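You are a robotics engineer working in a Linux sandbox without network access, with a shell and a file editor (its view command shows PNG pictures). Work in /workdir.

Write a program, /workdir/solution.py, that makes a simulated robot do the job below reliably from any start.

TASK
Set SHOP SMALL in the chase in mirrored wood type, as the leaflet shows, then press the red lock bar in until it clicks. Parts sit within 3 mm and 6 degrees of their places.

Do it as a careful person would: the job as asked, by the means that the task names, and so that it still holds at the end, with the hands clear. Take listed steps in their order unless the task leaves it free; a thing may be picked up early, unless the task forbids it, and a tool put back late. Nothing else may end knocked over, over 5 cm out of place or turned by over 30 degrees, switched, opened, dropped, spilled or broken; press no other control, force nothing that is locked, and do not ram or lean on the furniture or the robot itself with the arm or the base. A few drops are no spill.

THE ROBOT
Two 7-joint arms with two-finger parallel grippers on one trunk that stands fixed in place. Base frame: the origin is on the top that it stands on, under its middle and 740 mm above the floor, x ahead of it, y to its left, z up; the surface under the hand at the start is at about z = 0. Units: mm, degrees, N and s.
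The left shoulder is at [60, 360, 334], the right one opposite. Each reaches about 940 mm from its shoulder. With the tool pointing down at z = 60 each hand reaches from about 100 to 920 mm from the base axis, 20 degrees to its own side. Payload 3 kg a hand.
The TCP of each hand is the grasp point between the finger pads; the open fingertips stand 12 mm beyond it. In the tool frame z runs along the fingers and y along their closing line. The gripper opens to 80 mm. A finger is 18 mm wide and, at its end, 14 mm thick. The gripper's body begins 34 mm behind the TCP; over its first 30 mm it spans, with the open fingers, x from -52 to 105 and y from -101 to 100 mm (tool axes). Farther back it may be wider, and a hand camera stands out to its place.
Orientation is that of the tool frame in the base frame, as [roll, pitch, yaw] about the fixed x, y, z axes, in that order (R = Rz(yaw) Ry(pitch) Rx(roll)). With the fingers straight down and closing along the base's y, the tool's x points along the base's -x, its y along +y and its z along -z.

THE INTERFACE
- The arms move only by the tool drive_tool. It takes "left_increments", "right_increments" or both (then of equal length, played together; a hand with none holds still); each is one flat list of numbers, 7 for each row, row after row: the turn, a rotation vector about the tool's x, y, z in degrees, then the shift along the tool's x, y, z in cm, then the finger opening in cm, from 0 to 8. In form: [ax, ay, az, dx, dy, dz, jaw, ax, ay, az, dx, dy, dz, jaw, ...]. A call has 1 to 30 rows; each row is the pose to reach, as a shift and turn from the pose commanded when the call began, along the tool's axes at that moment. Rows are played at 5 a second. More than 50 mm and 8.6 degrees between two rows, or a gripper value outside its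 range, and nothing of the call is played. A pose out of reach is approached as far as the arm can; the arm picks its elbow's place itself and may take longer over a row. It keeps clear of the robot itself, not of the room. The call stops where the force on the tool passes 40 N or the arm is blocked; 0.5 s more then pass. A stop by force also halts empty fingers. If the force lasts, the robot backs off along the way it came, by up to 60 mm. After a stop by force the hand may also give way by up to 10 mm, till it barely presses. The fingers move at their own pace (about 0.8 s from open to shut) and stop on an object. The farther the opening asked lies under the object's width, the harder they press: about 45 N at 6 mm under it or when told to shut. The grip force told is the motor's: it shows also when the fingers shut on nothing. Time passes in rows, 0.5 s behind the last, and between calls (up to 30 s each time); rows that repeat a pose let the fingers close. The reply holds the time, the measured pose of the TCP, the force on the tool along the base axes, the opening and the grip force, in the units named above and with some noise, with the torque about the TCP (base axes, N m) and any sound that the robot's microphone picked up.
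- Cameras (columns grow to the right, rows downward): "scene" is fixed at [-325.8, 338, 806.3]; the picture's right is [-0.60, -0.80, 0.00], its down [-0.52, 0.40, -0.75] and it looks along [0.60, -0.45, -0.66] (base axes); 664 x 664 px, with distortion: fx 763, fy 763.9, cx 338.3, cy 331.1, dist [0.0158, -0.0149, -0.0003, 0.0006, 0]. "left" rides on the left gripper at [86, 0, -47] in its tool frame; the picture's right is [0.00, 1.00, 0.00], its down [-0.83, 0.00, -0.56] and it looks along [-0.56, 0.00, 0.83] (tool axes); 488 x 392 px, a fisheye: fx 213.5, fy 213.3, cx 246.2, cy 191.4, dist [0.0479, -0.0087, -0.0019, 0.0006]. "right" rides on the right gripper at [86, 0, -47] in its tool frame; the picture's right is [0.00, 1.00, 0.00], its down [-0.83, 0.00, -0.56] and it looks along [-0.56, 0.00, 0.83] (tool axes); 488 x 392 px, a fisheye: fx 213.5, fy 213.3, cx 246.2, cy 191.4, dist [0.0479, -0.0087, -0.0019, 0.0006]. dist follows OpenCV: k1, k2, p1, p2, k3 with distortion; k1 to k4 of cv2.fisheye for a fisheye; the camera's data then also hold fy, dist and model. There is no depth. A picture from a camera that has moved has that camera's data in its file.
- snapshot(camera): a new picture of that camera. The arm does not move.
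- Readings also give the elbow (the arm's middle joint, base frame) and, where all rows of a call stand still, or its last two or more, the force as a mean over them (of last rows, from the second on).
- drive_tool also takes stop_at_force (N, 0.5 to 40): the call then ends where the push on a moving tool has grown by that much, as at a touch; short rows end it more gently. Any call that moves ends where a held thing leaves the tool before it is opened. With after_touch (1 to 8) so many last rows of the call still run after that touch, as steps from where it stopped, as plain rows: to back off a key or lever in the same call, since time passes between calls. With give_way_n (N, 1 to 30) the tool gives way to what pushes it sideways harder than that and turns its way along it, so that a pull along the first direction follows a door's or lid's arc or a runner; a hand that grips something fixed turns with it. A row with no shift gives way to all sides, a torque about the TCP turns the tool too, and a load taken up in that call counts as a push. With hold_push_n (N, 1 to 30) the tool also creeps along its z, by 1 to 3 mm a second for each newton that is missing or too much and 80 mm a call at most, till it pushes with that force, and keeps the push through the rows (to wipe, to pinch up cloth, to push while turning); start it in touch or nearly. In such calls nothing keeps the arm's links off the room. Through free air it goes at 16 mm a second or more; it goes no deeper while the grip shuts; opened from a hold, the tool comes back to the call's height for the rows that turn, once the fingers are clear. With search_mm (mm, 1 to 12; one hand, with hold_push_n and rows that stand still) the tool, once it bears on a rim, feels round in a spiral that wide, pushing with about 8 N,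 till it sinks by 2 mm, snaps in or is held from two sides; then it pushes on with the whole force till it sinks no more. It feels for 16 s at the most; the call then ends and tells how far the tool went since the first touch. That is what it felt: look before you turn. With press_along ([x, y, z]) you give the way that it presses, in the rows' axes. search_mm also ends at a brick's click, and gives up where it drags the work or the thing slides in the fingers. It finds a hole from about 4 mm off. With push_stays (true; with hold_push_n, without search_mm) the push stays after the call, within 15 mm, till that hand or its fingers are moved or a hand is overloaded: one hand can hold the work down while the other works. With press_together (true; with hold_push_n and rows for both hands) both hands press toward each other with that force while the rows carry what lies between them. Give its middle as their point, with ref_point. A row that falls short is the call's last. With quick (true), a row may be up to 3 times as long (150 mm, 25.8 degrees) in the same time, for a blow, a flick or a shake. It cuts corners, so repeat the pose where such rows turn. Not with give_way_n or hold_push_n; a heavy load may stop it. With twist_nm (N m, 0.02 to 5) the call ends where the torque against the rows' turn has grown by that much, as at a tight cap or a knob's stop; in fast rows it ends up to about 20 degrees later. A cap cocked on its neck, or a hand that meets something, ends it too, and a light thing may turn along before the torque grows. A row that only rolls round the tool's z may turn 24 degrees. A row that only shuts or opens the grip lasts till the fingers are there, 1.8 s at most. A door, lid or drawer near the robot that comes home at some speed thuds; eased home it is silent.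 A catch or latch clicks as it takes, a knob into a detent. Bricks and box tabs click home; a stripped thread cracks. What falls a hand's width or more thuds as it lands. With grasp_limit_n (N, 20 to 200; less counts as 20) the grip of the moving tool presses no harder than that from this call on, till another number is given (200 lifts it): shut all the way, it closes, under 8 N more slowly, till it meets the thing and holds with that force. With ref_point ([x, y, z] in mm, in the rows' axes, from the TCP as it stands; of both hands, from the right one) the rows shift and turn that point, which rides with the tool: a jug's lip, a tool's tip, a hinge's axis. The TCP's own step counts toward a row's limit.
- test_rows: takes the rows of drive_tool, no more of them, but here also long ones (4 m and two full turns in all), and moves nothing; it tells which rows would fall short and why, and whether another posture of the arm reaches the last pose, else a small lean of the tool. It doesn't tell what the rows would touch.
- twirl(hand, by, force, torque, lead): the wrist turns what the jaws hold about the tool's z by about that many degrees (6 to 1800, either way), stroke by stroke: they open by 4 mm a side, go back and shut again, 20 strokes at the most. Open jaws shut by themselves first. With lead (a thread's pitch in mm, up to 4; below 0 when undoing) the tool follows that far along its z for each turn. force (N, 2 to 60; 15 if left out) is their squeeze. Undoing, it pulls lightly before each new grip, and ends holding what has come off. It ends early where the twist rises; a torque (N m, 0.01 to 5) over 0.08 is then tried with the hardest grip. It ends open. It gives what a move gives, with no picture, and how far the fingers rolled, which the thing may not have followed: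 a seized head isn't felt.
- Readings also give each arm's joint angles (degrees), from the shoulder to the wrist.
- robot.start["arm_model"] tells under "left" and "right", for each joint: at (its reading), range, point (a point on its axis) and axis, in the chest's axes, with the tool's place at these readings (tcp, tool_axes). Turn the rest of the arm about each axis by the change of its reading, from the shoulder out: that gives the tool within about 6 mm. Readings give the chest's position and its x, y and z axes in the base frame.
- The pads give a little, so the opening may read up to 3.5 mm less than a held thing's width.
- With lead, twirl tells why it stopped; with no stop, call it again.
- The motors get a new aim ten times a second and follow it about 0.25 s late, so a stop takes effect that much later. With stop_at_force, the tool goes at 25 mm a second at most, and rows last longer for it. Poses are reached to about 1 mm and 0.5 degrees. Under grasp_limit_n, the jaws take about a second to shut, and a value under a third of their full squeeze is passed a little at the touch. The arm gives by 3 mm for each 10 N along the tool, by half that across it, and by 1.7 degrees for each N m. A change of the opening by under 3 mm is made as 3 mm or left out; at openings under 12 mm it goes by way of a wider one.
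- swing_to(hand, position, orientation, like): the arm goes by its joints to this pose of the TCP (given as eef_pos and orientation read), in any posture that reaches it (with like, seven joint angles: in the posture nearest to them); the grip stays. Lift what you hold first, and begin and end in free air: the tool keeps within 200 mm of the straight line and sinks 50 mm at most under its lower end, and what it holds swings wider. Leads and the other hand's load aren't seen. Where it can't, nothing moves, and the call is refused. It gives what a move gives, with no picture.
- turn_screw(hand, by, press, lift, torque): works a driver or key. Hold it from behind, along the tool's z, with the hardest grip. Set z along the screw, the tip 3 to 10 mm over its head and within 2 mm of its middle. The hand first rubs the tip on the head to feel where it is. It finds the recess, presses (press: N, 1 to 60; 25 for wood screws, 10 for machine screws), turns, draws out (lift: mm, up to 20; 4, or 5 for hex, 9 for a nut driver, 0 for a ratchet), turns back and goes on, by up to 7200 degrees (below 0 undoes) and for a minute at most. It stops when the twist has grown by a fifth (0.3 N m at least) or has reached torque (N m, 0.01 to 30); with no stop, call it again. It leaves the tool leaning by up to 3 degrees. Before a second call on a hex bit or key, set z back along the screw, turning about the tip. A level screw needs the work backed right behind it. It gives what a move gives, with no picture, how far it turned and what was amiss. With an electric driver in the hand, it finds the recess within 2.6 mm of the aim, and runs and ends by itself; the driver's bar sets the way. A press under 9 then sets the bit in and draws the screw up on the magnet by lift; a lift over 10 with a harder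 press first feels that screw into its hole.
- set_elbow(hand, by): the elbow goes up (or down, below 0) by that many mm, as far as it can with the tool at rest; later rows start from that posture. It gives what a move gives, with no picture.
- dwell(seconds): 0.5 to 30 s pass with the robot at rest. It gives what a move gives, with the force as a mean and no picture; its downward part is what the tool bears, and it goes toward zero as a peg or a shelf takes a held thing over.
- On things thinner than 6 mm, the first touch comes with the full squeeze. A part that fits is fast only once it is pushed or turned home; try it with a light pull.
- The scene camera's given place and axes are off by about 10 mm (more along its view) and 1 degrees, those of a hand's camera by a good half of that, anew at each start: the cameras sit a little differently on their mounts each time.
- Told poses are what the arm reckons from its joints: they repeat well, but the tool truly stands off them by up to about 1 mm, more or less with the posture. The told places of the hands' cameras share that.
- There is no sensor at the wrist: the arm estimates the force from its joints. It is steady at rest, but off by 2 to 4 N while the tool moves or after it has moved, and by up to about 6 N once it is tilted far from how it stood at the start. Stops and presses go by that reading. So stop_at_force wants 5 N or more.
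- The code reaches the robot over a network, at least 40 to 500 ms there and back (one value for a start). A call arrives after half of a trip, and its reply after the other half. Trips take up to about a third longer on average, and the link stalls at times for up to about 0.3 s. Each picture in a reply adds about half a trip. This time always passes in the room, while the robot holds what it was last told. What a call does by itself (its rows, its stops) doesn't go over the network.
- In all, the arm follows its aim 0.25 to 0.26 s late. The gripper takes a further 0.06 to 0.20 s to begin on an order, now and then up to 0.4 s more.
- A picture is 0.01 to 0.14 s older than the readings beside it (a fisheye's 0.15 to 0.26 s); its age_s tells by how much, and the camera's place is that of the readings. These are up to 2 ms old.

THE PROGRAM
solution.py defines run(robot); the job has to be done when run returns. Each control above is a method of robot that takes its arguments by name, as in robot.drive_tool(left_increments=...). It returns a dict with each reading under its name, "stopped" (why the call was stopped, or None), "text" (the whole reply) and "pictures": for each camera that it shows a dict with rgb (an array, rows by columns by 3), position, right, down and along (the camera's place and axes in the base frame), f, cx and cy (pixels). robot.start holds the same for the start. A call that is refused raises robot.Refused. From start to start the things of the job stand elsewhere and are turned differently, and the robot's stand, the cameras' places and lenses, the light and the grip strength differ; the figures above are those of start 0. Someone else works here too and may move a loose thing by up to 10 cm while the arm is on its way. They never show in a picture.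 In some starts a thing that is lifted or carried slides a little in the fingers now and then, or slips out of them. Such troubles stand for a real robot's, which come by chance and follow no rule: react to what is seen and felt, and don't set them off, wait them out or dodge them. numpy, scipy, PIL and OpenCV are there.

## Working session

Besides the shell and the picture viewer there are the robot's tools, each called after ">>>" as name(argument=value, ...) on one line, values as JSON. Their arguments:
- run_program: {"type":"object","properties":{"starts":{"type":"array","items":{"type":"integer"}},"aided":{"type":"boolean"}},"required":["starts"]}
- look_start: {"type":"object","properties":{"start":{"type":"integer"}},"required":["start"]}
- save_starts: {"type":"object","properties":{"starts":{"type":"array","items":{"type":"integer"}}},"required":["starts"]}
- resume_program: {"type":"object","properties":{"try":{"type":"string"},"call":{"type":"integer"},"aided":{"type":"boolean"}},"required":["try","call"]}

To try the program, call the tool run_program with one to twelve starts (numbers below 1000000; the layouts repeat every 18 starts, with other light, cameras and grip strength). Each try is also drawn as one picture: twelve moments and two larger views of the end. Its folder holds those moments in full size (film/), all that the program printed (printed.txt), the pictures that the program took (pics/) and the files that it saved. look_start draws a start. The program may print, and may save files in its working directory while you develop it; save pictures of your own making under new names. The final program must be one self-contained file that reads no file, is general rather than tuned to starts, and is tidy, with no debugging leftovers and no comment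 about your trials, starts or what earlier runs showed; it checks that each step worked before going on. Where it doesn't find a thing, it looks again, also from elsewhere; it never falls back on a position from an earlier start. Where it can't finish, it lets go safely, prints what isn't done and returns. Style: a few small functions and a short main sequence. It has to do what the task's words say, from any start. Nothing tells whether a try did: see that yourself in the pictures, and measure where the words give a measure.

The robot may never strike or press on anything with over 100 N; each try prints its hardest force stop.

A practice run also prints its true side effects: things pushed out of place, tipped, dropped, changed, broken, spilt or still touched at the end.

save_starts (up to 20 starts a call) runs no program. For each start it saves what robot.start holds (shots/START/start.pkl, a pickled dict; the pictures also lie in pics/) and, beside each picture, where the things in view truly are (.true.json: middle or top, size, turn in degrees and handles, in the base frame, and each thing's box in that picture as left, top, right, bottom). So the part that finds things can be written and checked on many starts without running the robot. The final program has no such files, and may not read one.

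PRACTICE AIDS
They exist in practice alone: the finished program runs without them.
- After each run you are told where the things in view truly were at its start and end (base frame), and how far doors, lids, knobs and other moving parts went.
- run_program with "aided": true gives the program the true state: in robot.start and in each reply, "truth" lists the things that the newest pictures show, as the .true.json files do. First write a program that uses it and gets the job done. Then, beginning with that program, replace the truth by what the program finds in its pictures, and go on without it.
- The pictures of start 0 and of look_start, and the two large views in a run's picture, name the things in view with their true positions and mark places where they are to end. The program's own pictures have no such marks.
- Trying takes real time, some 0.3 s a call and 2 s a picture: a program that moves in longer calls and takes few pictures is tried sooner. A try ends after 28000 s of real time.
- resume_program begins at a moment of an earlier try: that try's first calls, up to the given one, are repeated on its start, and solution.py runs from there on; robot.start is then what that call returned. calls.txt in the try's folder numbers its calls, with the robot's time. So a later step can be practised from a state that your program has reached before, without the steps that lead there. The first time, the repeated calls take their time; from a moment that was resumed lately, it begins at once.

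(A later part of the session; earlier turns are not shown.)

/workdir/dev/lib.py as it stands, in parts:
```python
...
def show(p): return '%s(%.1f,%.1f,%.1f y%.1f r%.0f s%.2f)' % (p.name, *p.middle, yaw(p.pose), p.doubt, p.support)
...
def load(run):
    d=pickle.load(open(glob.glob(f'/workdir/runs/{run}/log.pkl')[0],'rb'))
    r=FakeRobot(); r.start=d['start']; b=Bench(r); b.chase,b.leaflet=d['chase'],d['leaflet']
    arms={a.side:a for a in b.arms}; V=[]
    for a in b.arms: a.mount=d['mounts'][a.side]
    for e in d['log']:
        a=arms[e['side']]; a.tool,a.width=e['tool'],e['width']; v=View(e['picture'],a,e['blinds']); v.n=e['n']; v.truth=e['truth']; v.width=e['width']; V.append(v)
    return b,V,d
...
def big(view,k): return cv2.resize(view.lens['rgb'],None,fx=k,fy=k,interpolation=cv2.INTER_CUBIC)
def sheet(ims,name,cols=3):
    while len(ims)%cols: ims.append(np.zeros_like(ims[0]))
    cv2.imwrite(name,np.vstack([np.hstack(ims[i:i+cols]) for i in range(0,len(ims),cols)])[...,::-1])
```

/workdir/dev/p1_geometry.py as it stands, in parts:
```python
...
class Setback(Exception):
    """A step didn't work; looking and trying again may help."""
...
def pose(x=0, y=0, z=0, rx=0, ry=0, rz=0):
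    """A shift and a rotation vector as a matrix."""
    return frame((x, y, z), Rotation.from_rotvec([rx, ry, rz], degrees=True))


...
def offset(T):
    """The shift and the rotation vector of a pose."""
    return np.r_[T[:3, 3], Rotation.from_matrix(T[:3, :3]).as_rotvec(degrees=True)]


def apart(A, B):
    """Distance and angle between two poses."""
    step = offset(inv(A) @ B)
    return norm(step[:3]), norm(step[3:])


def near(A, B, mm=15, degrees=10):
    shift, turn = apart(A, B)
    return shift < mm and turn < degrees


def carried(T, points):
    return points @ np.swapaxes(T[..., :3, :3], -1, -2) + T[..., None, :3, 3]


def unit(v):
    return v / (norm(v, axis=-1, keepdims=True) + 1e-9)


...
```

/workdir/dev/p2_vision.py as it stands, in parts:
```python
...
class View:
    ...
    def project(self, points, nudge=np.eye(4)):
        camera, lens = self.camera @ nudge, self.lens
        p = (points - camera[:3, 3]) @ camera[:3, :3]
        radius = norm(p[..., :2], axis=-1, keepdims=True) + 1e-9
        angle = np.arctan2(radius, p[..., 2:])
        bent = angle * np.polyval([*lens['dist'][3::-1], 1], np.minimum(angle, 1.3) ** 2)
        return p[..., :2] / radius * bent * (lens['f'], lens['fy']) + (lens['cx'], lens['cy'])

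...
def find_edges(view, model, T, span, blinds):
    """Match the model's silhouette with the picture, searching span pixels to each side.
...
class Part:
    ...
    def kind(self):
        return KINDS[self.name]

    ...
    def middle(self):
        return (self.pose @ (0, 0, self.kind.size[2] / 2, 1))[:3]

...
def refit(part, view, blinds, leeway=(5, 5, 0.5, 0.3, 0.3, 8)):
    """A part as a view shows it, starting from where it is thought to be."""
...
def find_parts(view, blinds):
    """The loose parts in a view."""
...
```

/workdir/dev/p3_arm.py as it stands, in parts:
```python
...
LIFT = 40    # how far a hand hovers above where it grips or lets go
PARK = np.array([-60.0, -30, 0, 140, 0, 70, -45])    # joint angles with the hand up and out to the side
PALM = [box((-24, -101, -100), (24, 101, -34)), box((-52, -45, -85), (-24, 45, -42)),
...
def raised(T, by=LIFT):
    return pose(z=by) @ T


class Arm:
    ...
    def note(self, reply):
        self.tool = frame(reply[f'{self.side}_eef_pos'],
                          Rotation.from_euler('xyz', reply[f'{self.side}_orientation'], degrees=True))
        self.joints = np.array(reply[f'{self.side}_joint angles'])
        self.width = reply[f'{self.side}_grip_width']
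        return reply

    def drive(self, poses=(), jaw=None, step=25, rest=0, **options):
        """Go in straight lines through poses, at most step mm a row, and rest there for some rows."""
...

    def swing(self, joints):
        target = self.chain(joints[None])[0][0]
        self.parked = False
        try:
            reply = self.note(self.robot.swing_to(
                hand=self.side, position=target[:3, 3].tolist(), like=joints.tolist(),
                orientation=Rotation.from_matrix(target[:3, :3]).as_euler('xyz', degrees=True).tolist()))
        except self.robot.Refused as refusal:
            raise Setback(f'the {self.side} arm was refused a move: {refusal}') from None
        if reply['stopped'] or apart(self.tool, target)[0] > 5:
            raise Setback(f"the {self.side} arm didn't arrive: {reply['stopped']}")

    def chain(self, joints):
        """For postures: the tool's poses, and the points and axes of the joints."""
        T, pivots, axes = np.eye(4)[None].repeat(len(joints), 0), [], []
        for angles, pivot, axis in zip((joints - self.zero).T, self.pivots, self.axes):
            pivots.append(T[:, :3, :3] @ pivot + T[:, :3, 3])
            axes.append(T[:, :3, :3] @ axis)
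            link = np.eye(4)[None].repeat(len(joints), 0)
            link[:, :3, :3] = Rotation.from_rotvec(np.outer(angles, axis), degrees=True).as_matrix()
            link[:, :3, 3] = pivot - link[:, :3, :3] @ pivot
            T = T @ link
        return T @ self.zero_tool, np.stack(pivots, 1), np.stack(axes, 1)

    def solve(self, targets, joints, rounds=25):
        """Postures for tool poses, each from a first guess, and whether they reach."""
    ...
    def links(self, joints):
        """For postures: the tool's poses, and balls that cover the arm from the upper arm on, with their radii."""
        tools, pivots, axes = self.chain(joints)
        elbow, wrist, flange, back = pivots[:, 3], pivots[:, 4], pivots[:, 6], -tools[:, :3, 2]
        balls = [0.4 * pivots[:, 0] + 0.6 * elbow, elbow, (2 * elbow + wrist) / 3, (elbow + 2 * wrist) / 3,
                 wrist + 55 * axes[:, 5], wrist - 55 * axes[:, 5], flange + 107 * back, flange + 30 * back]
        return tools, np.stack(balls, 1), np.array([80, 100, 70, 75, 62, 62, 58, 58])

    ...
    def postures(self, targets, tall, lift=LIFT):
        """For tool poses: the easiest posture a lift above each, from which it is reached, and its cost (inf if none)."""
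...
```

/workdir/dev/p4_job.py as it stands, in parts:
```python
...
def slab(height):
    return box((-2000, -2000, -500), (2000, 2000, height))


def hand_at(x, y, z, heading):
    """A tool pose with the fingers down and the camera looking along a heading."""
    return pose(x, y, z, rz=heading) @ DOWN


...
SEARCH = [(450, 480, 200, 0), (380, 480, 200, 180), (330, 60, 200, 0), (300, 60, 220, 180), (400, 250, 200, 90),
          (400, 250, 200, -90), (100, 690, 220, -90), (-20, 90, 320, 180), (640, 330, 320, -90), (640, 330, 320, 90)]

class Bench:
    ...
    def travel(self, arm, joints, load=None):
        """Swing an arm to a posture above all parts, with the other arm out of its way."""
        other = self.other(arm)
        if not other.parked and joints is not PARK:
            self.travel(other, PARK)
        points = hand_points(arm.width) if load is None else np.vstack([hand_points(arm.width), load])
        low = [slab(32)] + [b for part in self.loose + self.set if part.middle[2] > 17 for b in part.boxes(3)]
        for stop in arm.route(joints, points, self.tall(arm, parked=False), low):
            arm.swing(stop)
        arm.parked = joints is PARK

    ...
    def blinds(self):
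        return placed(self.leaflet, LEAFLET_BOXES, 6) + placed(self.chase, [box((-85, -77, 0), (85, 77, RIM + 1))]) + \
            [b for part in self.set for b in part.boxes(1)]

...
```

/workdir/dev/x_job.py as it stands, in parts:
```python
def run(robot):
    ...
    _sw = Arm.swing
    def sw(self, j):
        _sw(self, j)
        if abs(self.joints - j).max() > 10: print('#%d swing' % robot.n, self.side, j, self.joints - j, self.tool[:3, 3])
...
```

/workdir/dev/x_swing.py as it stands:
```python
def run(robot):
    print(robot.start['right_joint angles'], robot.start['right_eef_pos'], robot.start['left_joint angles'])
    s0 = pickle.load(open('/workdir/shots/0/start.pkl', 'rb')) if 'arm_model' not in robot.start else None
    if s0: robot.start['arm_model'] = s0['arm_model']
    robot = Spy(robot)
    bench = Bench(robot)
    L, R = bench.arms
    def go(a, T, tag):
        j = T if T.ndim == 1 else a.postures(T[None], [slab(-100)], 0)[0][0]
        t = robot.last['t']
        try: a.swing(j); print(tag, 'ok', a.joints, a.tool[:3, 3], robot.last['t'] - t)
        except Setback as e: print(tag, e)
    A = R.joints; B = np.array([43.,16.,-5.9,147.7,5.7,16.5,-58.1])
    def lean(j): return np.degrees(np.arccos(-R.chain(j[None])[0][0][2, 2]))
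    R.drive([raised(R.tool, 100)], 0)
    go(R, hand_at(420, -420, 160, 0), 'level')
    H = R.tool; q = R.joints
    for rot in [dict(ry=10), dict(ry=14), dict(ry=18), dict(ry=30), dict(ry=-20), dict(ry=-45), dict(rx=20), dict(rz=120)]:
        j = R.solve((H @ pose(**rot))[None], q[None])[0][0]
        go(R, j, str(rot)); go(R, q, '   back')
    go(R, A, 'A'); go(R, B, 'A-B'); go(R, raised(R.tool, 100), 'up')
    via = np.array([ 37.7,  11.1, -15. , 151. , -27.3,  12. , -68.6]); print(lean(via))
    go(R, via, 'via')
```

>>> resume_program(try="009_start0", call=129, aided=true)

```text
start 0: the program ran to its end; ended at 246 s after 22 calls; force stops 0; side effects: sort quad is still touched; picture: runs/013_start0/film.png
truly, at the start (base frame, mm): type letter s middle [154.0, 72.0, 12.0], turned -139.0 degrees; type letter h middle [566.0, 221.0, 12.0], turned -111.0 degrees; type letter o middle [283.0, 16.0, 12.0], turned -52.0 degrees; type letter p middle [397.0, 154.0, 12.0], turned -87.0 degrees; type letter s middle [404.0, 13.0, 12.0], turned 56.0 degrees; type letter m middle [562.0, 155.0, 12.0], turned 139.0 degrees; type letter a middle [236.0, -219.0, 12.0], turned -84.0 degrees; type letter l middle [136.0, 157.0, 12.0], turned 152.0 degrees; type letter l middle [320.0, 227.0, 12.0], turned -82.0 degrees; spacing block middle [300.0, -401.0, 9.0], turned -155.0 degrees; spacing strip middle [256.0, -299.0, 9.0], turned -171.0 degrees; lock bar middle [577.0, -453.0, 10.0], turned 119.0 degrees; type setting leaflet middle [605.0, -124.0, 133.0], turned -81.0 degrees
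truly, at the end (base frame, mm): type letter s middle [154.0, 72.0, 12.0], turned -139.0 degrees; type letter h middle [416.0, -178.0, 18.0], turned -90.0 degrees; type letter o middle [416.0, -151.0, 18.0], turned -90.0 degrees; type letter p middle [416.0, -126.0, 18.0], turned -90.0 degrees; type letter s middle [416.0, -204.0, 18.0], turned 90.0 degrees; type letter m middle [562.0, 155.0, 12.0], turned 139.0 degrees; type letter a middle [236.0, -219.0, 12.0], turned -84.0 degrees; type letter l middle [136.0, 157.0, 12.0], turned 152.0 degrees; type letter l middle [320.0, 227.0, 12.0], turned -82.0 degrees; spacing block middle [299.0, -402.0, 50.0], turned -154.0 degrees; spacing strip middle [256.0, -299.0, 9.0], turned -171.0 degrees; lock bar middle [577.0, -453.0, 10.0], turned 119.0 degrees; type setting leaflet middle [605.0, -124.0, 133.0], turned -81.0 degrees; centering bar middle [300.0, 895.0, 7.0], turned 5.0 degrees; candle wick middle [420.0, 890.0, 62.0], turned -90.0 degrees
[23.0, 16.2, -45.2, 156.4, -136.3, -16.8, -89.0] [299.9, -401.8, 63.5] [-60.0, -29.9, -0.1, 139.9, 0.1, 70.1, -45.0]
   #2 REFUSED swing_to it found no way there; nothing moved
level the right arm was refused a move: it found no way there; nothing moved
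{'ry': 10} ok [ 113.2   13.9 -141.8  161.1 -143.1  -29.   -86.7] [ 299.8 -401.7  163.4] 1.6999999999999886
   back ok [ 101.1   10.6 -117.4  153.4 -162.1  -32.7  -57. ] [ 300.3 -400.7  164.3] 1.5
{'ry': 14} ok [ 109.7   16.2 -144.3  165.4 -131.8  -29.6 -103.1] [ 299.9 -401.   163.4] 2.0
   back ok [ 101.    10.  -116.8  153.1 -163.2  -32.9  -55.5] [ 299.4 -400.7  164. ] 1.9000000000000057
{'ry': 18} ok [ 109.2   16.6 -149.9  169.8 -122.1  -29.9 -118.9] [ 299.8 -401.5  163. ] 2.3000000000000114
   back ok [ 100.7   10.  -116.7  153.2 -162.9  -32.7  -56.2] [ 299.9 -400.7  163.5] 2.299999999999983
{'ry': 30} ok [ 107.9   10.9 -155.9  170.1 -112.3  -29.8 -137.4] [ 318.7 -420.4  163.4] 2.700000000000017
   back ok [ 100.2   10.6 -116.7  153.4 -162.   -32.7  -57.6] [ 300.  -401.3  163.9] 2.799999999999983
{'ry': -20} ok [  74.7   22.1  -84.8  151.  -158.6  -29.2  -55. ] [ 310.9 -414.3  133.5] 1.700000000000017
   back ok [ 101.3   10.  -117.3  153.2 -163.   -32.6  -56.1] [ 299.7 -400.8  163.6] 1.799999999999983
   #13 REFUSED swing_to it found no way there; nothing moved
{'ry': -45} the right arm was refused a move: it found no way there; nothing moved
   back ok [ 101.3   10.  -117.3  153.2 -163.   -32.6  -56.1] [ 299.9 -401.1  163.6] 1.0
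{'rx': 20} ok [ 110.6   -5.2 -136.8  151.7 -160.7  -28.7  -66.7] [ 309.5 -404.4  136.8] 1.4000000000000057
   back ok [ 100.9   10.  -116.8  153.2 -163.1  -32.7  -56.1] [ 299.2 -400.6  163.5] 1.4000000000000057
{'rz': 120} ok [  97.5   13.5 -116.4  155.6 -154.7  -30.    53.5] [ 303.1 -403.2  156.7] 3.4000000000000057
   back ok [ 100.7   10.  -117.   153.2 -162.6  -32.7  -56.4] [ 299.8 -401.   163.5] 3.3999999999999773
A ok [  23.    16.   -45.3  156.7 -135.9  -16.6  -89.7] [ 299.6 -402.1   63.3] 3.1000000000000227
   #20 REFUSED swing_to it found no way there; nothing moved
A-B the right arm was refused a move: it found no way there; nothing moved
   #21 REFUSED swing_to it found no way there; nothing moved
up the right arm was refused a move: it found no way there; nothing moved
11.24738008428123
   #22 REFUSED swing_to it found no way there; nothing moved
via the right arm was refused a move: it found no way there; nothing moved
```

```bash
cd /workdir/dev
python - <<'E'
exec(open('/workdir/dev/lib.py').read())
b,V,d=load('009_start0')
R=b.arms[1]
A=np.array([23.0, 16.2, -45.2, 156.4, -136.3, -16.8, -89.0]); B=np.array([43.,16.,-5.9,147.7,5.7,16.5,-58.1]); via=np.array([ 37.7,  11.1, -15. , 151. , -27.3,  12. , -68.6])
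q=np.array([101,10.3,-117,153.3,-163,-32.7,-56]); t33=np.array([ 27.1,14.2,-34.4,154.8,-99.7,-6.9,-83.])
lev=R.postures(hand_at(420,-420,160,0)[None],[slab(-100)],0)[0][0]
up=R.postures(raised(R.chain(A[None])[0],100),[slab(-100)],0)[0][0]; print(lev,up)
m45=R.solve((R.chain(q[None])[0]@pose(ry=-45)),q[None])[0][0]; print(m45)
legs=[('A-via',A,via,0),('A-.5',A,A+.5*(via-A),0),('A-.33',A,t33,1),('.33-via',t33,via,0),('A-B',A,B,0),('q-lev',q,lev,0),('q-A',q,A,1),('A-up',A,up,0),('q-45',q,m45,0),
('q30',q,np.array([107.9,10.9,-155.9,170.1,-112.3,-29.8,-137.4]),1),('q-20',q,np.array([74.7,22.1,-84.8,151.,-158.6,-29.2,-55.]),1)]
for n,p,r,ok in legs:
    J=np.linspace(p,r,21); T=R.chain(J)[0]; z=T[:,:3,2]
    lin=unit(np.linspace(z[0],z[-1],21)); dev=np.degrees(np.arccos((z*lin).sum(1).clip(-1,1)))
    lean=np.degrees(np.arccos(-z[:,2].clip(-1,1))); from0=np.degrees(np.arccos((z@z[0]).clip(-1,1)))
    w=offset(inv(T[0])@T[-1]); rdev=max(apart(T[i],T[0]@pose(*w*i/20))[1] for i in range(21))
    print(n,'OK' if ok else 'refused','zdev %.1f rdev %.1f lean max %.1f ends %.1f %.1f from0 %.1f end %.1f linedev %.0f dist %.0f dq %.0f'%(dev.max(),rdev,lean.max(),lean[0],lean[-1],from0.max(),from0[-1],norm(T[:,:3,3]-np.linspace(T[0,:3,3],T[-1,:3,3],21),axis=1).max(),norm(w[:3]),abs(p-r).max()))
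E
```

```text
[-11.4 -11.9   2.1 162.3   0.9  29.5 -10.1] [  48.5  -95.   -80.4  170.   -78.7   98.2 -164.4]
[  67.9   36.   -71.8  146.5 -160.   -29.   -51.7]
A-via refused zdev 10.0 rdev 9.7 lean max 16.3 ends 0.3 11.2 from0 16.6 end 11.5 linedev 62 dist 279 dq 109
A-.5 refused zdev 2.3 rdev 2.3 lean max 15.4 ends 0.3 15.4 from0 15.6 end 15.6 linedev 14 dist 184 dq 54
A-.33 OK zdev 1.0 rdev 1.0 lean max 12.2 ends 0.3 12.2 from0 12.5 end 12.5 linedev 6 dist 132 dq 37
.33-via refused zdev 4.6 rdev 4.3 lean max 16.3 ends 12.2 11.2 from0 4.5 end 2.9 linedev 29 dist 159 dq 72
A-B refused zdev 15.1 rdev 15.1 lean max 15.0 ends 0.3 0.0 from0 15.3 end 0.3 linedev 102 dist 323 dq 142
q-lev refused zdev 23.0 rdev 179.1 lean max 23.0 ends 0.2 0.0 from0 23.1 end 0.2 linedev 124 dist 122 dq 164
q-A OK zdev 1.8 rdev 1.9 lean max 1.6 ends 0.2 0.3 from0 1.7 end 0.2 linedev 8 dist 100 dq 78
A-up refused zdev 43.5 rdev 46.5 lean max 42.0 ends 0.3 3.2 from0 42.3 end 2.9 linedev 200 dist 107 dq 115
q-45 refused zdev 3.9 rdev 4.2 lean max 25.2 ends 0.2 25.2 from0 25.1 end 25.1 linedev 25 dist 66 dq 45
q30 OK zdev 5.6 rdev 5.6 lean max 24.1 ends 0.2 24.1 from0 24.2 end 24.2 linedev 23 dist 27 dq 81
q-20 OK zdev 1.4 rdev 1.5 lean max 11.8 ends 0.2 11.8 from0 11.7 end 11.7 linedev 9 dist 35 dq 32
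```

```bash
cd /workdir/dev
python - <<'E'
s=open('x_swing.py').read()
i=s.index('    R.drive([raised(R.tool, 100)], 0)')
s=s[:i]+'''    R.jaw = 0
    B2 = R.solve(hand_at(380, -250, 100, -90)[None], B[None])[0][0]
    for n in (3, 4, 6, 9):
        for j in np.linspace(A, B2, n + 1)[1:]:
            go(R, j, '%d lean %.1f' % (n, lean(j)))
            if abs(R.joints - j).max() > 15: break
        for j in np.linspace(R.joints, A, 9)[1:]:
            try: R.swing(j)
            except Setback as e: print('back', j, lean(j))
'''
open('x_swing.py','w').write(s)
E
./mk.sh p1_geometry.py p2_vision.py p3_arm.py p4_job.py dbg.py x_swing.py
```

```text
built
```

>>> resume_program(try="009_start0", call=129, aided=true)

```text
start 0: the program ran to its end; ended at 275 s after 51 calls; force stops 0; side effects: sort quad is still touched; picture: runs/014_start0/film.png
truly, at the start (base frame, mm): type letter s middle [154.0, 72.0, 12.0], turned -139.0 degrees; type letter h middle [566.0, 221.0, 12.0], turned -111.0 degrees; type letter o middle [283.0, 16.0, 12.0], turned -52.0 degrees; type letter p middle [397.0, 154.0, 12.0], turned -87.0 degrees; type letter s middle [404.0, 13.0, 12.0], turned 56.0 degrees; type letter m middle [562.0, 155.0, 12.0], turned 139.0 degrees; type letter a middle [236.0, -219.0, 12.0], turned -84.0 degrees; type letter l middle [136.0, 157.0, 12.0], turned 152.0 degrees; type letter l middle [320.0, 227.0, 12.0], turned -82.0 degrees; spacing block middle [300.0, -401.0, 9.0], turned -155.0 degrees; spacing strip middle [256.0, -299.0, 9.0], turned -171.0 degrees; lock bar middle [577.0, -453.0, 10.0], turned 119.0 degrees; type setting leaflet middle [605.0, -124.0, 133.0], turned -81.0 degrees
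truly, at the end (base frame, mm): type letter s middle [154.0, 72.0, 12.0], turned -139.0 degrees; type letter h middle [416.0, -178.0, 18.0], turned -90.0 degrees; type letter o middle [416.0, -151.0, 18.0], turned -90.0 degrees; type letter p middle [416.0, -126.0, 18.0], turned -90.0 degrees; type letter s middle [416.0, -204.0, 18.0], turned 90.0 degrees; type letter m middle [562.0, 155.0, 12.0], turned 139.0 degrees; type letter a middle [236.0, -219.0, 12.0], turned -84.0 degrees; type letter l middle [136.0, 157.0, 12.0], turned 152.0 degrees; type letter l middle [320.0, 227.0, 12.0], turned -82.0 degrees; spacing block middle [299.0, -402.0, 50.0], turned -154.0 degrees; spacing strip middle [256.0, -299.0, 9.0], turned -171.0 degrees; lock bar middle [577.0, -453.0, 10.0], turned 119.0 degrees; type setting leaflet middle [605.0, -124.0, 133.0], turned -81.0 degrees; centering bar middle [300.0, 895.0, 7.0], turned 5.0 degrees; candle wick middle [420.0, 890.0, 62.0], turned -90.0 degrees
[23.0, 16.2, -45.2, 156.4, -136.3, -16.8, -89.0] [299.9, -401.8, 63.5] [-60.0, -29.9, -0.1, 139.9, 0.1, 70.1, -45.0]
3 lean 11.8 ok [ 25.4   9.3 -34.1 160.7 -88.6  -5.4 -25.9] [ 392.9 -324.7   74.5] 2.700000000000017
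   #2 REFUSED swing_to it found no way there; nothing moved
3 lean 11.4 the right arm was refused a move: it found no way there; nothing moved
4 lean 10.0 ok [ 25.7  10.4 -38.  160.9 -96.7  -7.8 -45.6] [ 375.  -338.4   70. ] 1.9000000000000057
   #12 REFUSED swing_to it found no way there; nothing moved
4 lean 13.1 the right arm was refused a move: it found no way there; nothing moved
6 lean 7.3 ok [  24.1   12.4  -40.2  159.2 -110.9  -11.   -59.5] [ 353.3 -356.9   65.7] 1.5999999999999943
6 lean 11.8 ok [ 25.4   9.4 -34.2 160.1 -91.8  -5.3 -22.8] [ 392.7 -325.1   74.7] 1.6000000000000227
6 lean 13.1 ok [ 29.2   6.4 -31.1 161.7 -70.1  -0.1  11.5] [ 415.  -301.9   85.2] 1.5999999999999943
6 lean 11.4 ok [ 32.5   3.3 -27.9 163.5 -48.7   5.2  45.3] [ 418.9 -285.1   93. ] 1.5999999999999943
6 lean 6.8 ok [ 34.9   0.1 -23.6 165.4 -25.8  10.3  77.7] [ 406.4 -269.2   97.6] 1.5999999999999943
6 lean 0.0 ok [ 37.   -3.  -19.1 167.1  -3.5  15.8 111. ] [ 380.1 -250.3   99.5] 1.5999999999999943
9 lean 5.2 ok [  26.3   14.2  -44.1  157.9 -120.2  -13.3  -67.8] [ 336.6 -370.4   64.2] 1.3000000000000114
9 lean 9.2 ok [  28.8   11.5  -42.2  160.2 -101.4   -9.4  -50.2] [ 368.4 -344.3   68.8] 1.299999999999983
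9 lean 11.8 ok [ 28.2  10.  -36.8 159.6 -93.5  -6.1 -20.6] [ 392.5 -324.1   74.5] 1.4000000000000057
9 lean 13.0 ok [ 30.4   8.  -34.8 160.8 -79.3  -2.8   1.9] [ 409.2 -308.3   81.5] 1.5999999999999943
9 lean 12.9 ok [ 32.4   5.7 -31.9 162.3 -62.    1.4  22.2] [ 418.4 -295.9   87.3] 1.3000000000000114
9 lean 11.4 ok [ 34.2   3.6 -29.6 163.5 -47.5   4.7  44.2] [ 419.6 -285.5   92.4] 1.3999999999999773
9 lean 8.6 ok [ 35.9   1.1 -26.6 164.8 -31.7   8.6  65.5] [ 412.5 -274.5   96.8] 1.3000000000000114
9 lean 4.8 ok [ 37.3  -0.9 -23.8 165.8 -18.9  12.3  89.6] [ 399.5 -262.8   98.5] 1.400000000000034
9 lean 0.0 ok [ 38.7  -3.1 -20.8 167.   -3.5  16.  111.1] [ 380.2 -250.    99.9] 1.2999999999999545
```

```bash
cd /workdir/dev
cat > ed.py <<'E'
def sub(f,a,b):
    s=open(f).read(); assert s.count(a)==1,(f,a,s.count(a)); open(f,'w').write(s.replace(a,b))
def cut(f,a,b,new):
    s=open(f).read(); i=s.index(a); j=s.index(b,i+1) if b else len(s); open(f,'w').write(s[:i]+new+s[j:])
E
python - <<'E'
from ed import *
cut('p3_arm.py','    def swing(','    def chain','''    def swing(self, joints, stride):
        """Go to a posture on a straight line of the joints, in legs so short that the arm keeps to it."""
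        self.parked = False
        count = int(abs((joints - self.joints) * (1, 1, 1, 1, 1, 1, 0.4)).max() / stride) + 1
        for stop in np.linspace(self.joints, joints, count + 1)[1:]:
            target = self.chain(stop[None])[0][0]
            turn = Rotation.from_matrix(target[:3, :3]).as_euler('xyz', degrees=True)
            try:
                reply = self.note(self.robot.swing_to(hand=self.side, position=target[:3, 3].tolist(),
                                                      orientation=turn.tolist(), like=stop.tolist()))
            except self.robot.Refused as refusal:
                if stride < 10:
                    raise Setback(f'the {self.side} arm was refused a move: {refusal}') from None
                return self.swing(joints, stride / 2)
            if reply['stopped'] or not near(self.tool, target, 5):
                raise Setback(f"the {self.side} arm didn't arrive: {reply['stopped']}")

''')
sub('p3_arm.py','[-60.0, -30, 0, 140, 0, 70, -45]','[-45.0, -35, 0, 125, 0, 90, -45]')
sub('p4_job.py','arm.swing(stop)','arm.swing(stop, 50 if load is None else 25)')
sub('p4_job.py','(100, 690, 220, -90), ','')
sub('x_job.py','def sw(self, j):\n        _sw(self, j)','def sw(self, j, st):\n        _sw(self, j, st)')
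exec(open('/workdir/dev/lib.py').read())
b,V,d=load('009_start0'); R=b.arms[1]; print(R.links(PARK[None])[0][0][:3,3],R.links(PARK[None])[1])
E
./mk.sh p1_geometry.py p2_vision.py p3_arm.py p4_job.py p5_main.py dbg.py x_job.py
```

```text
[ 313.4 -613.2  515.9] [[[  11.8 -311.6  517.9]
  [ -20.3 -279.4  640.4]
  [  70.2 -369.9  667.9]
  [ 160.7 -460.5  695.4]
  [ 290.1 -512.1  722.9]
  [ 212.3 -589.9  722.8]
  [ 313.4 -613.2  722.9]
  [ 313.4 -613.2  645.9]]]
built
```

>>> run_program(starts=[0], aided=true)

```text
start 0: the program ran to its end; ended at 459 s after 293 calls; force stops 0; side effects: none; picture: runs/015_start0/film.png
truly, at the start (base frame, mm): type letter s middle [154.0, 72.0, 12.0], turned -139.0 degrees; type letter h middle [566.0, 221.0, 12.0], turned -111.0 degrees; type letter o middle [283.0, 16.0, 12.0], turned -52.0 degrees; type letter p middle [397.0, 154.0, 12.0], turned -87.0 degrees; type letter s middle [404.0, 13.0, 12.0], turned 56.0 degrees; type letter m middle [562.0, 155.0, 12.0], turned 139.0 degrees; type letter a middle [236.0, -219.0, 12.0], turned -84.0 degrees; type letter l middle [136.0, 157.0, 12.0], turned 152.0 degrees; type letter l middle [320.0, 227.0, 12.0], turned -82.0 degrees; spacing block middle [300.0, -401.0, 9.0], turned -155.0 degrees; spacing strip middle [256.0, -299.0, 9.0], turned -171.0 degrees; lock bar middle [577.0, -453.0, 10.0], turned 119.0 degrees; type setting leaflet middle [605.0, -124.0, 133.0], turned -81.0 degrees
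truly, at the end (base frame, mm): type letter s middle [347.0, -204.0, 18.0], turned 90.0 degrees; type letter h middle [417.0, -178.0, 18.0], turned -90.0 degrees; type letter o middle [417.0, -151.0, 18.0], turned -90.0 degrees; type letter p middle [417.0, -126.0, 18.0], turned -90.0 degrees; type letter s middle [417.0, -204.0, 18.0], turned 90.0 degrees; type letter m middle [347.0, -174.0, 18.0], turned -90.0 degrees; type letter a middle [347.0, -141.0, 18.0], turned -90.0 degrees; type letter l middle [136.0, 157.0, 12.0], turned 152.0 degrees; type letter l middle [320.0, 227.0, 12.0], turned -82.0 degrees; spacing block middle [416.0, -100.0, 15.0], turned 90.0 degrees; spacing strip middle [390.0, -150.0, 15.0], turned 90.0 degrees; lock bar middle [577.0, -453.0, 10.0], turned 119.0 degrees; type setting leaflet middle [605.0, -124.0, 133.0], turned -81.0 degrees
the force on the tool changed by as much as was asked; the commanded pose now lies on the row's line, as far along as the tool got"}
take M(350.7,151.1,11.6 y90.2 r294 s0.73) left -0.6296253816710363 [  0.    0.   23.5   0.  180.    0. ] to [ 346.8 -174.     6. ] [ 70.1   9.6 -28.1 161.6  24.4  10.9 108.5] [ 56.5  33.8   5.2 114.1  -5.4  32.3 -24.6]
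held M [ 1.1  0.1  0.1 -0.  -0.   0.3] 0.6756756756756757
chase [-0.4 -0.  -0.1  0.   0.  -0.1] 0.8658536585365854
  at [-2.7 -0.2 27.  -0.   0.2 -0.4] [0.6, 1.4, 1.5]
  at [-2.7 -0.  11.8 -0.1 -0.1 -0.1] [0.2, 0.2, 0.3]
  at [-2.7 -0.  11.9 -0.1 -0.1  0.4] [0.2, 0.3, 0.5]
  at [-2.3  0.2  1.3 -0.1 -0.1 -0.1] [1.0, -0.3, 1.2]
  at [ 0.2  0.2  1.   0.2  0.4 -0.1] [1.7, 2.4, 0.0]
  at [ 0.1  0.2  0.2  0.1 -0.1  0.1] [0.9, 5.1, 1.5]
chase [-0.1  0.2  0.3 -0.1 -0.   0. ] 0.8771929824561403
set M [ 0.5 -0.2 -0.3  0.1 -0.  -0.2] 0.7972972972972973
take A(237.0,-218.9,11.7 y-84.7 r260 s0.82) left -1.7956399546607147 [  0.    0.   23.5   0.  180.    0. ] to [ 346.8 -141.     6. ] [ 69.   33.6   4.  114.3  -4.1  32.1  -8.9] [ 54.6  30.4   5.3 120.6  -5.5  29.3 -26. ]
held A [-0.1  0.2  0.  -0.  -0.5  0.3] 0.75
chase [-0.2 -0.   0.2 -0.1  0.   0. ] 0.8432835820895522
  at [-2.  -0.6 26.6 -0.2  0.3  0.2] [2.2, 0.0, 0.2]
  at [-2.9 -0.2 11.8 -0.1 -0.4  0.2] [0.2, 1.6, 0.6]
  at [-3.  -0.4 11.8  0.2  0.  -0.4] [0.6, 1.7, -0.1]
  at [-2.1  0.8  1.  -0.1  0.2  0. ] [1.9, 1.1, -0.2]
  at [-0.  -0.2  1.4 -0.1  0.3 -0.1] [1.9, 2.3, 0.2]
  at [ 0.3  0.   0.2 -0.1 -0.4 -0.2] [0.4, 5.7, 1.2]
chase [-0.1  0.1 -0.  -0.1  0.  -0. ] 0.8881578947368421
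set A [ 0.   0.2  0.2 -0.  -0.  -0.4] 0.7959183673469388
take L(326.4,201.8,11.5 y-80.6 r348 s0.57) right -1.5826405789302833 [   0.     0.    23.5 -180.     0.     0. ] to [ 346.8 -115.5    6. ] [ 58.9  35.8   5.8 110.4  -6.   34.1 -30.9] [ 48.9   9.8  -7.  159.3   6.2  11.1 -54. ]
Traceback (most recent call last):
  File "solution.py", line 1104, in run
    job(bench)
    ~~~^^^^^^^
  File "solution.py", line 1060, in job
    set_part(bench, name, slot)
    ~~~~~~~~^^^^^^^^^^^^^^^^^^^
  File "solution.py", line 981, in set_part
    take(bench, part, move)
    ~~~~^^^^^^^^^^^^^^^^^^^
  File "solution.py", line 899, in take
    check_hold(move)
    ~~~~~~~~~~^^^^^^
  File "solution.py", line 890, in check_hold
    raise Setback("the part isn't in the fingers")
<run_path>.Setback: the part isn't in the fingers
cpu 19.844187138 robot t 458.5 chase [ 380.4 -149.9   -0. ] -90.02887098884122
```

```bash
cd /workdir/runs/015_start0; grep -v "^chase\|^  at" printed.txt | cut -c1-230 | head -40; grep -A8 "held block\|held strip" printed.txt | cut -c1-100
cd /workdir/dev; python - <<'E'
exec(open('/workdir/dev/lib.py').read())
b,V,d=load('015_start0'); print(len(V),[v.n for v in V])
sheet([big(v,.8) for v in (V[23],V[25],V[27],V[31],V[33],V[34],V[-2],V[-1])],'/tmp/a.png',4)
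E
```

```text
12 S(404.6,13.7,11.4 y55.3 r443 s0.97); O(283.6,16.4,11.5 y127.7 r332 s1.00); M(562.3,155.6,11.4 y139.3 r431 s0.96); P(397.8,154.5,11.5 y-87.5 r403 s0.97); H(566.4,221.5,11.5 y68.7 r453 s1.00); L(320.4,227.8,11.5 y-82.7 r375 s0.95
take S(404.2,13.0,11.4 y55.7 r196 s0.97) left -1.2819436522450218 [   0.     0.    23.5 -180.     0.     0. ] to [ 417.  -203.5    6. ] [ 49.8  20.7  -3.9 138.7   3.9  20.7 -81.8] [ 52.6  41.9   5.5  98.9  -5.8  39.5 -28.9]
held S [-0.3  0.5 -0.3 -0.  -0.3  0.2] 0.8378378378378378
set S [ -0.4  -0.2   0.2  -0.1  -0.2 179.4] 0.868421052631579
take H(566.2,221.4,11.5 y69.0 r193 s0.98) left -1.5943127387882527 [   0.     0.    23.5 -180.     0.     0. ] to [ 417.  -177.5    6. ] [ 18.3  24.4  -2.7 131.7   2.7  24.  -97.6] [ 51.1  38.9   5.6 104.6  -5.8  36.8 -29.9]
held H [ 0.5  0.4 -0.2 -0.  -0.7  0.1] 0.9152542372881356
set H [   0.4   -0.    -0.1   -0.1   -0.  -179.5] 0.8833333333333333
take O(283.9,16.4,11.5 y127.6 r194 s0.98) left -1.484539944784463 [   0.     0.    23.5 -180.     0.     0. ] to [ 417.  -150.5    6. ] [ 53.5  12.9   2.9 153.3  -2.7  13.8   6.6] [ 49.4  35.9   5.7 110.1  -5.9  34.2 -31.1]
held O [ 0.2  0.3 -0.4 -0.  -0.2  0. ] 0.9387755102040817
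set O [  0.4  -0.1  -0.2   0.1  -0.  180. ] 0.82
take P(397.6,154.3,11.6 y-86.5 r208 s0.95) left -1.276159369906743 [  0.    0.   23.5   0.  180.    0. ] to [ 417.  -126.5    6. ] [ 39.   11.5  -6.3 156.    5.9  12.5 -59.4] [ 47.8  33.5   5.8 114.7  -6.   32.1 -32.2]
held P [-0.2  0.1 -0.5  0.  -0.7 -0. ] 0.7
set P [-0.2 -0.4  0.4  0.  -0.1  0.8] 0.5897435897435898
take block(299.9,-401.8,8.5 y25.3 r268 s0.77) right 2.352887341412053 [   0.     0.    23.5 -180.     0.     0. ] to [ 417.  -100.5    6. ] [  17.1   15.2  -37.8  155.3 -143.2  -15.6  -80.8] [ 43.   16.   -5.9 147.7   5.7  16.5 -5
held block [ 0.2 -0.  -0.1 -0.  -0.3  0. ] 0.6086956521739131
set block [ 0.1 -0.5  0.1  0.1  0.   0.9] 0.8823529411764706
#166 swing right [  32.3   11.1  -26.1  161.  -150.5  -10.3  -32.2] [  6.2  -0.1  -9.2   1.8   9.6  -0.1 -12.4] [ 255.2 -299.5   58.2]
take strip(256.2,-299.0,8.2 y9.5 r252 s0.81) right 2.4253774628953497 [   0.    0.   19. -180.    0.    0.] to [ 361.  -149.9    6. ] [  32.8   11.1  -26.7  161.  -150.   -10.3  -32.6] [ 42.4   9.9  -6.  160.8   6.3   9.4 -59.6]
held strip [-0.3 -0.2 -0.1 -0.  -0.  -0.2] 0.9444444444444444
set strip [ 1.1 -0.3  0.  -0.1  0.1  0. ] 0.8558558558558559
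  pushed [-0.5  0.9  0.  -0.1  0.1  0.3] [-2.1, 0.7, 0.2]
set strip [-0.7  0.1  0.3  0.   0.1 -0.2] 0.9107142857142857
take S(155.4,72.6,11.6 y41.0 r198 s0.95) right -0.4238246921163118 [   0.     0.    23.5 -180.     0.     0. ] to [ 346.8 -203.5    6. ] [  77.    16.     0.5  147.5   -0.5   16.6 -143.1] [ 18.6   5.2   8.3 167.9  -6.    7.  -57.2
held S [-0.2  0.1 -0.2  0.  -0.  -0.1] 0.5384615384615384
set S [-0.3  0.7 -0.2  0.1  0.  -0.1] 0.9473684210526315
take M(562.1,154.8,11.3 y139.2 r220 s1.00) left 0.20367227524647316 [  -0.    -2.6   20.7 -119.3  119.3   15.7] to [350.5 150.1   0. ] [  18.2   28.5    1.5  122.9   22.6   36.3 -130.5] [  31.3   10.6    2.9  153.8   16.3   29.1 -
held M [ 0.3  0.1 -0.  -0.  -0.6  0. ] 0.7368421052631579
   #236 t=365 drive_tool stopped in row 17 (left hand): the force on the tool changed by as much as was asked; the commanded pose now lies on the row's line, as far along as the tool got {'stopped in row 17 (left hand)': "the forc
take M(350.7,151.1,11.6 y90.2 r294 s0.73) left -0.6296253816710363 [  0.    0.   23.5   0.  180.    0. ] to [ 346.8 -174.     6. ] [ 70.1   9.6 -28.1 161.6  24.4  10.9 108.5] [ 56.5  33.8   5.2 114.1  -5.4  32.3 -24.6]
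held M [ 1.1  0.1  0.1 -0.  -0.   0.3] 0.6756756756756757
set M [ 0.5 -0.2 -0.3  0.1 -0.  -0.2] 0.7972972972972973
take A(237.0,-218.9,11.7 y-84.7 r260 s0.82) left -1.7956399546607147 [  0.    0.   23.5   0.  180.    0. ] to [ 346.8 -141.     6. ] [ 69.   33.6   4.  114.3  -4.1  32.1  -8.9] [ 54.6  30.4   5.3 120.6  -5.5  29.3 -26. ]
held A [-0.1  0.2  0.  -0.  -0.5  0.3] 0.75
set A [ 0.   0.2  0.2 -0.  -0.  -0.4] 0.7959183673469388
take L(326.4,201.8,11.5 y-80.6 r348 s0.57) right -1.5826405789302833 [   0.     0.    23.5 -180.     0.     0. ] to [ 346.8 -115.5    6. ] [ 58.9  35.8   5.8 110.4  -6.   34.1 -30.9] [ 48.9   9.8  -7.  159.3   6.2  11.1 -54. ]
Traceback (most recent call last):
  File "solution.py", line 1104, in run
    job(bench)
    ~~~^^^^^^^
  File "solution.py", line 1060, in job
held block [ 0.2 -0.  -0.1 -0.  -0.3  0. ] 0.6086956521739131
chase [ 0.5 -0.  -0.3 -0.1  0.   0.2] 0.9424083769633508
  at [-2.6 -2.1 27.3 -0.2 -0.  -0.1] [0.7, -0.7, 0.1]
  at [-2.4 -1.5 11.8  0.2 -0.3 -0.1] [0.6, 0.0, 0.9]
  at [ 0.2 -1.6 11.8  0.1  0.4 -0.1] [0.1, -0.1, -1.6]
  at [ 0.8 -1.6  1.3  0.2 -0.3 -0.1] [-0.3, 1.6, -0.4]
  at [ 0.3 -0.2  1.4 -0.2 -0.  -0.1] [-0.4, 0.8, -0.6]
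  at [ 0.9 -0.1 -0.1 -0.   0.3  0. ] [-3.0, 2.0, 0.8]
chase [ 0.9 -0.1 -0.3 -0.2  0.   0.2] 0.9567307692307693
--
held strip [-0.3 -0.2 -0.1 -0.  -0.  -0.2] 0.9444444444444444
chase [ 0.5  0.1 -0.2 -0.   0.1  0.2] 0.9885714285714285
  at [-0.7 -0.2 13.2 -0.  -0.  19.6] [0.6, 0.7, -0.3]
  at [ 0.4  0.3  1.4  0.1  0.  20.1] [0.9, 0.4, 0.3]
  at [ 0.6  0.4  0.9 -0.2 -0.1  0.2] [1.4, -0.3, -0.1]
  at [ 0.1 -0.6  0.  -0.2 -0.1  0.2] [1.3, -0.9, 0.7]
chase [-0.2 -0.1 -0.3  0.  -0.   0.2] 0.9658536585365853
set strip [ 1.1 -0.3  0.  -0.1  0.1  0. ] 0.8558558558558559
chase [ 0.6 -0.2 -0.3 -0.1 -0.1  0.1] 0.9684684684684685
41 [7, 11, 17, 21, 25, 28, 35, 38, 42, 45, 53, 63, 69, 79, 89, 92, 100, 110, 114, 122, 132, 140, 152, 162, 168, 181, 189, 192, 199, 202, 211, 221, 227, 235, 243, 252, 262, 265, 272, 282, 290]
```

View /tmp/a.png

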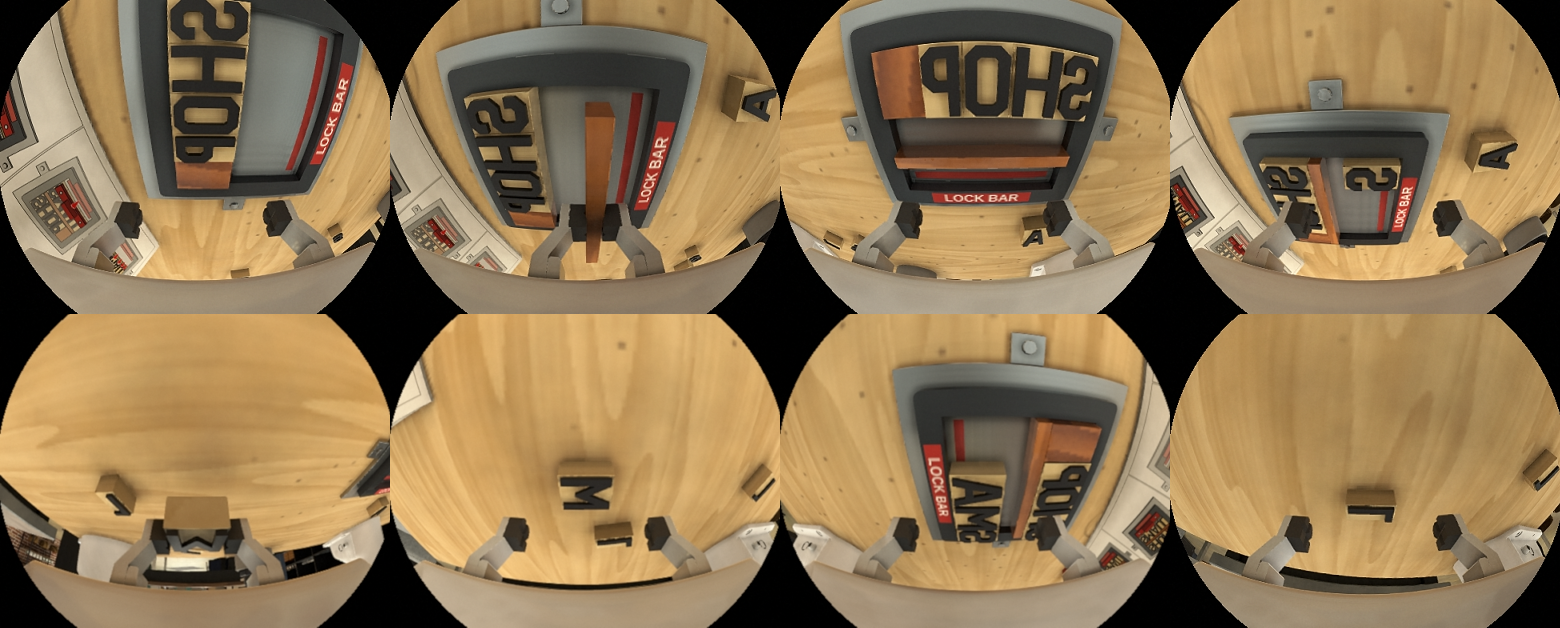

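```bash
cd /workdir/dev; cat >> lib.py <<'E'
def overlay(v,part,blinds=(),k=6,half=48):
    c=v.project(part.middle[None])[0].astype(int); x0,y0=np.clip(c-half,0,(488-2*half,392-2*half))
    im=cv2.resize(v.lens['rgb'][y0:y0+2*half,x0:x0+2*half],None,fx=k,fy=k,interpolation=cv2.INTER_CUBIC)
    pts,pix,out=find_edges(v,part.kind.edges,part.pose,2,blinds)
    pr=v.project(carried(part.pose,pts))
    for p,q,o in zip(pr,pix,out):
        ok=np.isfinite(q).all() and abs((p-q)@o)<.8
        P=tuple(((p-(x0,y0)+.5)*k).astype(int).tolist()); cv2.circle(im,P,2,(0,255,0) if ok else (255,0,0),-1)
        if np.isfinite(q).all() and not ok: cv2.line(im,P,tuple(((q-(x0,y0)+.5)*k).astype(int).tolist()),(255,255,0),1)
    cv2.putText(im,'%s %.2f'%(part.name,part.support),(5,20),0,.6,(255,255,255),2)
    return im
E
python - <<'E'
exec(open('/workdir/dev/lib.py').read())
b,V,d=load('015_start0')
for i,v in enumerate(V):
    print(i,'; '.join(show(p) for p in find_parts(v,b.blinds()) if p.doubt<700))
ims=[]
for i,n,x,y,a in [(10,'S',404,13,56),(13,'H',566,221,69),(16,'O',283,16,128),(19,'P',397,154,-87),(34,'M',350.5,151,90),(37,'A',236,-219,-84),(40,'L',320,227,-82),(34,'L',320,227,-82),(22,'block',300,-401,25),(24,'strip',256,-299,9)]:
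    p=refit(Part(n,pose(x,y,0,rz=a)),V[i],[]); print(i,show(p)); ims.append(overlay(V[i],p,k=4,half=45))
sheet(ims,'/tmp/a.png',5)
E
```

```text
0 S(404.2,13.1,11.5 y55.5 r530 s1.00); O(284.0,16.9,11.5 y127.3 r514 s1.00); M(562.7,155.3,11.5 y139.7 r583 s0.88); P(397.8,154.5,11.5 y-87.5 r403 s0.97); H(566.5,220.9,11.5 y68.8 r516 s1.00); L(320.4,227.8,11.5 y-82.7 r375 s0.95)
1 S(404.3,13.9,11.5 y57.7 r496 s1.00); O(283.9,17.3,11.5 y129.8 r603 s0.97); M(562.3,155.6,11.4 y139.3 r431 s0.96); P(397.3,155.0,11.5 y-88.0 r409 s0.95); L(320.2,227.5,11.5 y-81.7 r438 s1.00)
2 O(283.3,15.8,11.5 y128.1 r568 s1.00); S(404.1,13.3,11.5 y55.6 r571 s1.00); block(301.4,-401.5,8.9 y24.7 r518 s0.75)
3 A(236.9,-218.9,11.5 y-84.2 r541 s0.97); S(403.8,12.8,11.5 y55.7 r519 s1.00); O(283.1,16.1,11.5 y127.2 r621 s1.00); block(300.4,-401.8,8.9 y26.4 r562 s0.97); strip(256.5,-299.5,9.0 y9.8 r518 s1.00)
4 S(404.3,13.5,11.5 y55.3 r447 s0.97); O(283.1,15.7,11.6 y127.3 r355 s0.95)
5 A(236.9,-220.2,11.6 y-84.0 r326 s0.91); S(404.3,13.3,11.5 y55.3 r657 s0.86)
6 A(236.2,-219.0,11.4 y-83.9 r533 s0.86)
7 S(404.6,13.7,11.4 y55.0 r444 s0.97); O(283.6,16.5,11.4 y127.8 r335 s1.00)
8 A(236.8,-219.2,11.5 y-84.2 r307 s0.98); S(404.6,13.6,11.4 y57.2 r664 s0.89)
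9 S(404.2,13.1,11.5 y55.7 r200 s0.97)
10 A(236.5,-219.2,11.5 y-84.4 r592 s0.82)
11 A(236.6,-219.0,11.5 y-84.2 r564 s0.84)
12 M(562.0,155.1,11.5 y139.5 r369 s0.93)
13 A(236.1,-219.4,11.4 y-84.0 r644 s0.84)
14 A(236.4,-219.2,11.4 y-84.0 r612 s0.86)
15 O(283.9,16.4,11.4 y127.6 r197 s0.98)
16 
17 A(236.1,-219.4,11.4 y-83.9 r699 s0.84)
18 M(562.5,154.6,11.4 y139.4 r550 s0.76); P(397.6,154.3,11.6 y-86.5 r208 s0.95); L(320.0,227.0,11.5 y-81.5 r164 s1.00)
19 
20 
21 A(236.8,-220.5,11.5 y-84.3 r586 s0.77); block(299.9,-401.8,8.5 y25.3 r268 s0.77)
22 
23 
24 
25 
26 
27 
28 
29 S(155.4,72.6,11.6 y40.9 r201 s0.95); L(137.2,156.9,11.6 y151.5 r197 s0.94)
30 A(237.1,-220.0,11.6 y-84.3 r354 s0.82)
31 A(236.8,-219.9,11.6 y-84.2 r364 s0.80)
32 M(562.1,154.7,11.2 y139.2 r224 s1.00)
33 L(319.3,227.1,11.6 y-81.4 r415 s0.91)
34 M(350.7,151.1,11.6 y90.2 r297 s0.73); L(324.6,199.8,11.5 y-80.1 r476 s0.56); L(319.4,228.3,11.4 y-82.2 r387 s1.00)
35 A(236.3,-218.9,11.4 y-84.3 r460 s0.84)
36 
37 A(237.0,-219.1,11.5 y-84.6 r261 s0.82)
38 
39 
40 L(320.6,226.8,11.6 y-81.6 r311 s0.80)
10 S(404.0,13.0,11.5 y56.0 r1654 s0.00)
13 H(566.0,221.0,11.5 y69.0 r2594 s0.00)
16 O(283.0,16.0,11.5 y128.0 r1728 s0.00)
19 P(397.0,154.0,11.5 y-87.0 r1843 s0.00)
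34 M(350.7,151.1,11.6 y90.2 r295 s0.73)
37 A(237.0,-219.1,11.5 y-84.6 r259 s0.82)
40 L(320.6,226.8,11.6 y-81.6 r310 s0.80)
34 L(319.5,228.3,11.5 y-82.2 r382 s1.00)
22 block(300.0,-401.0,9.0 y25.0 r2076 s0.00)
24 strip(256.5,-299.0,8.8 y9.5 r220 s0.89)
```

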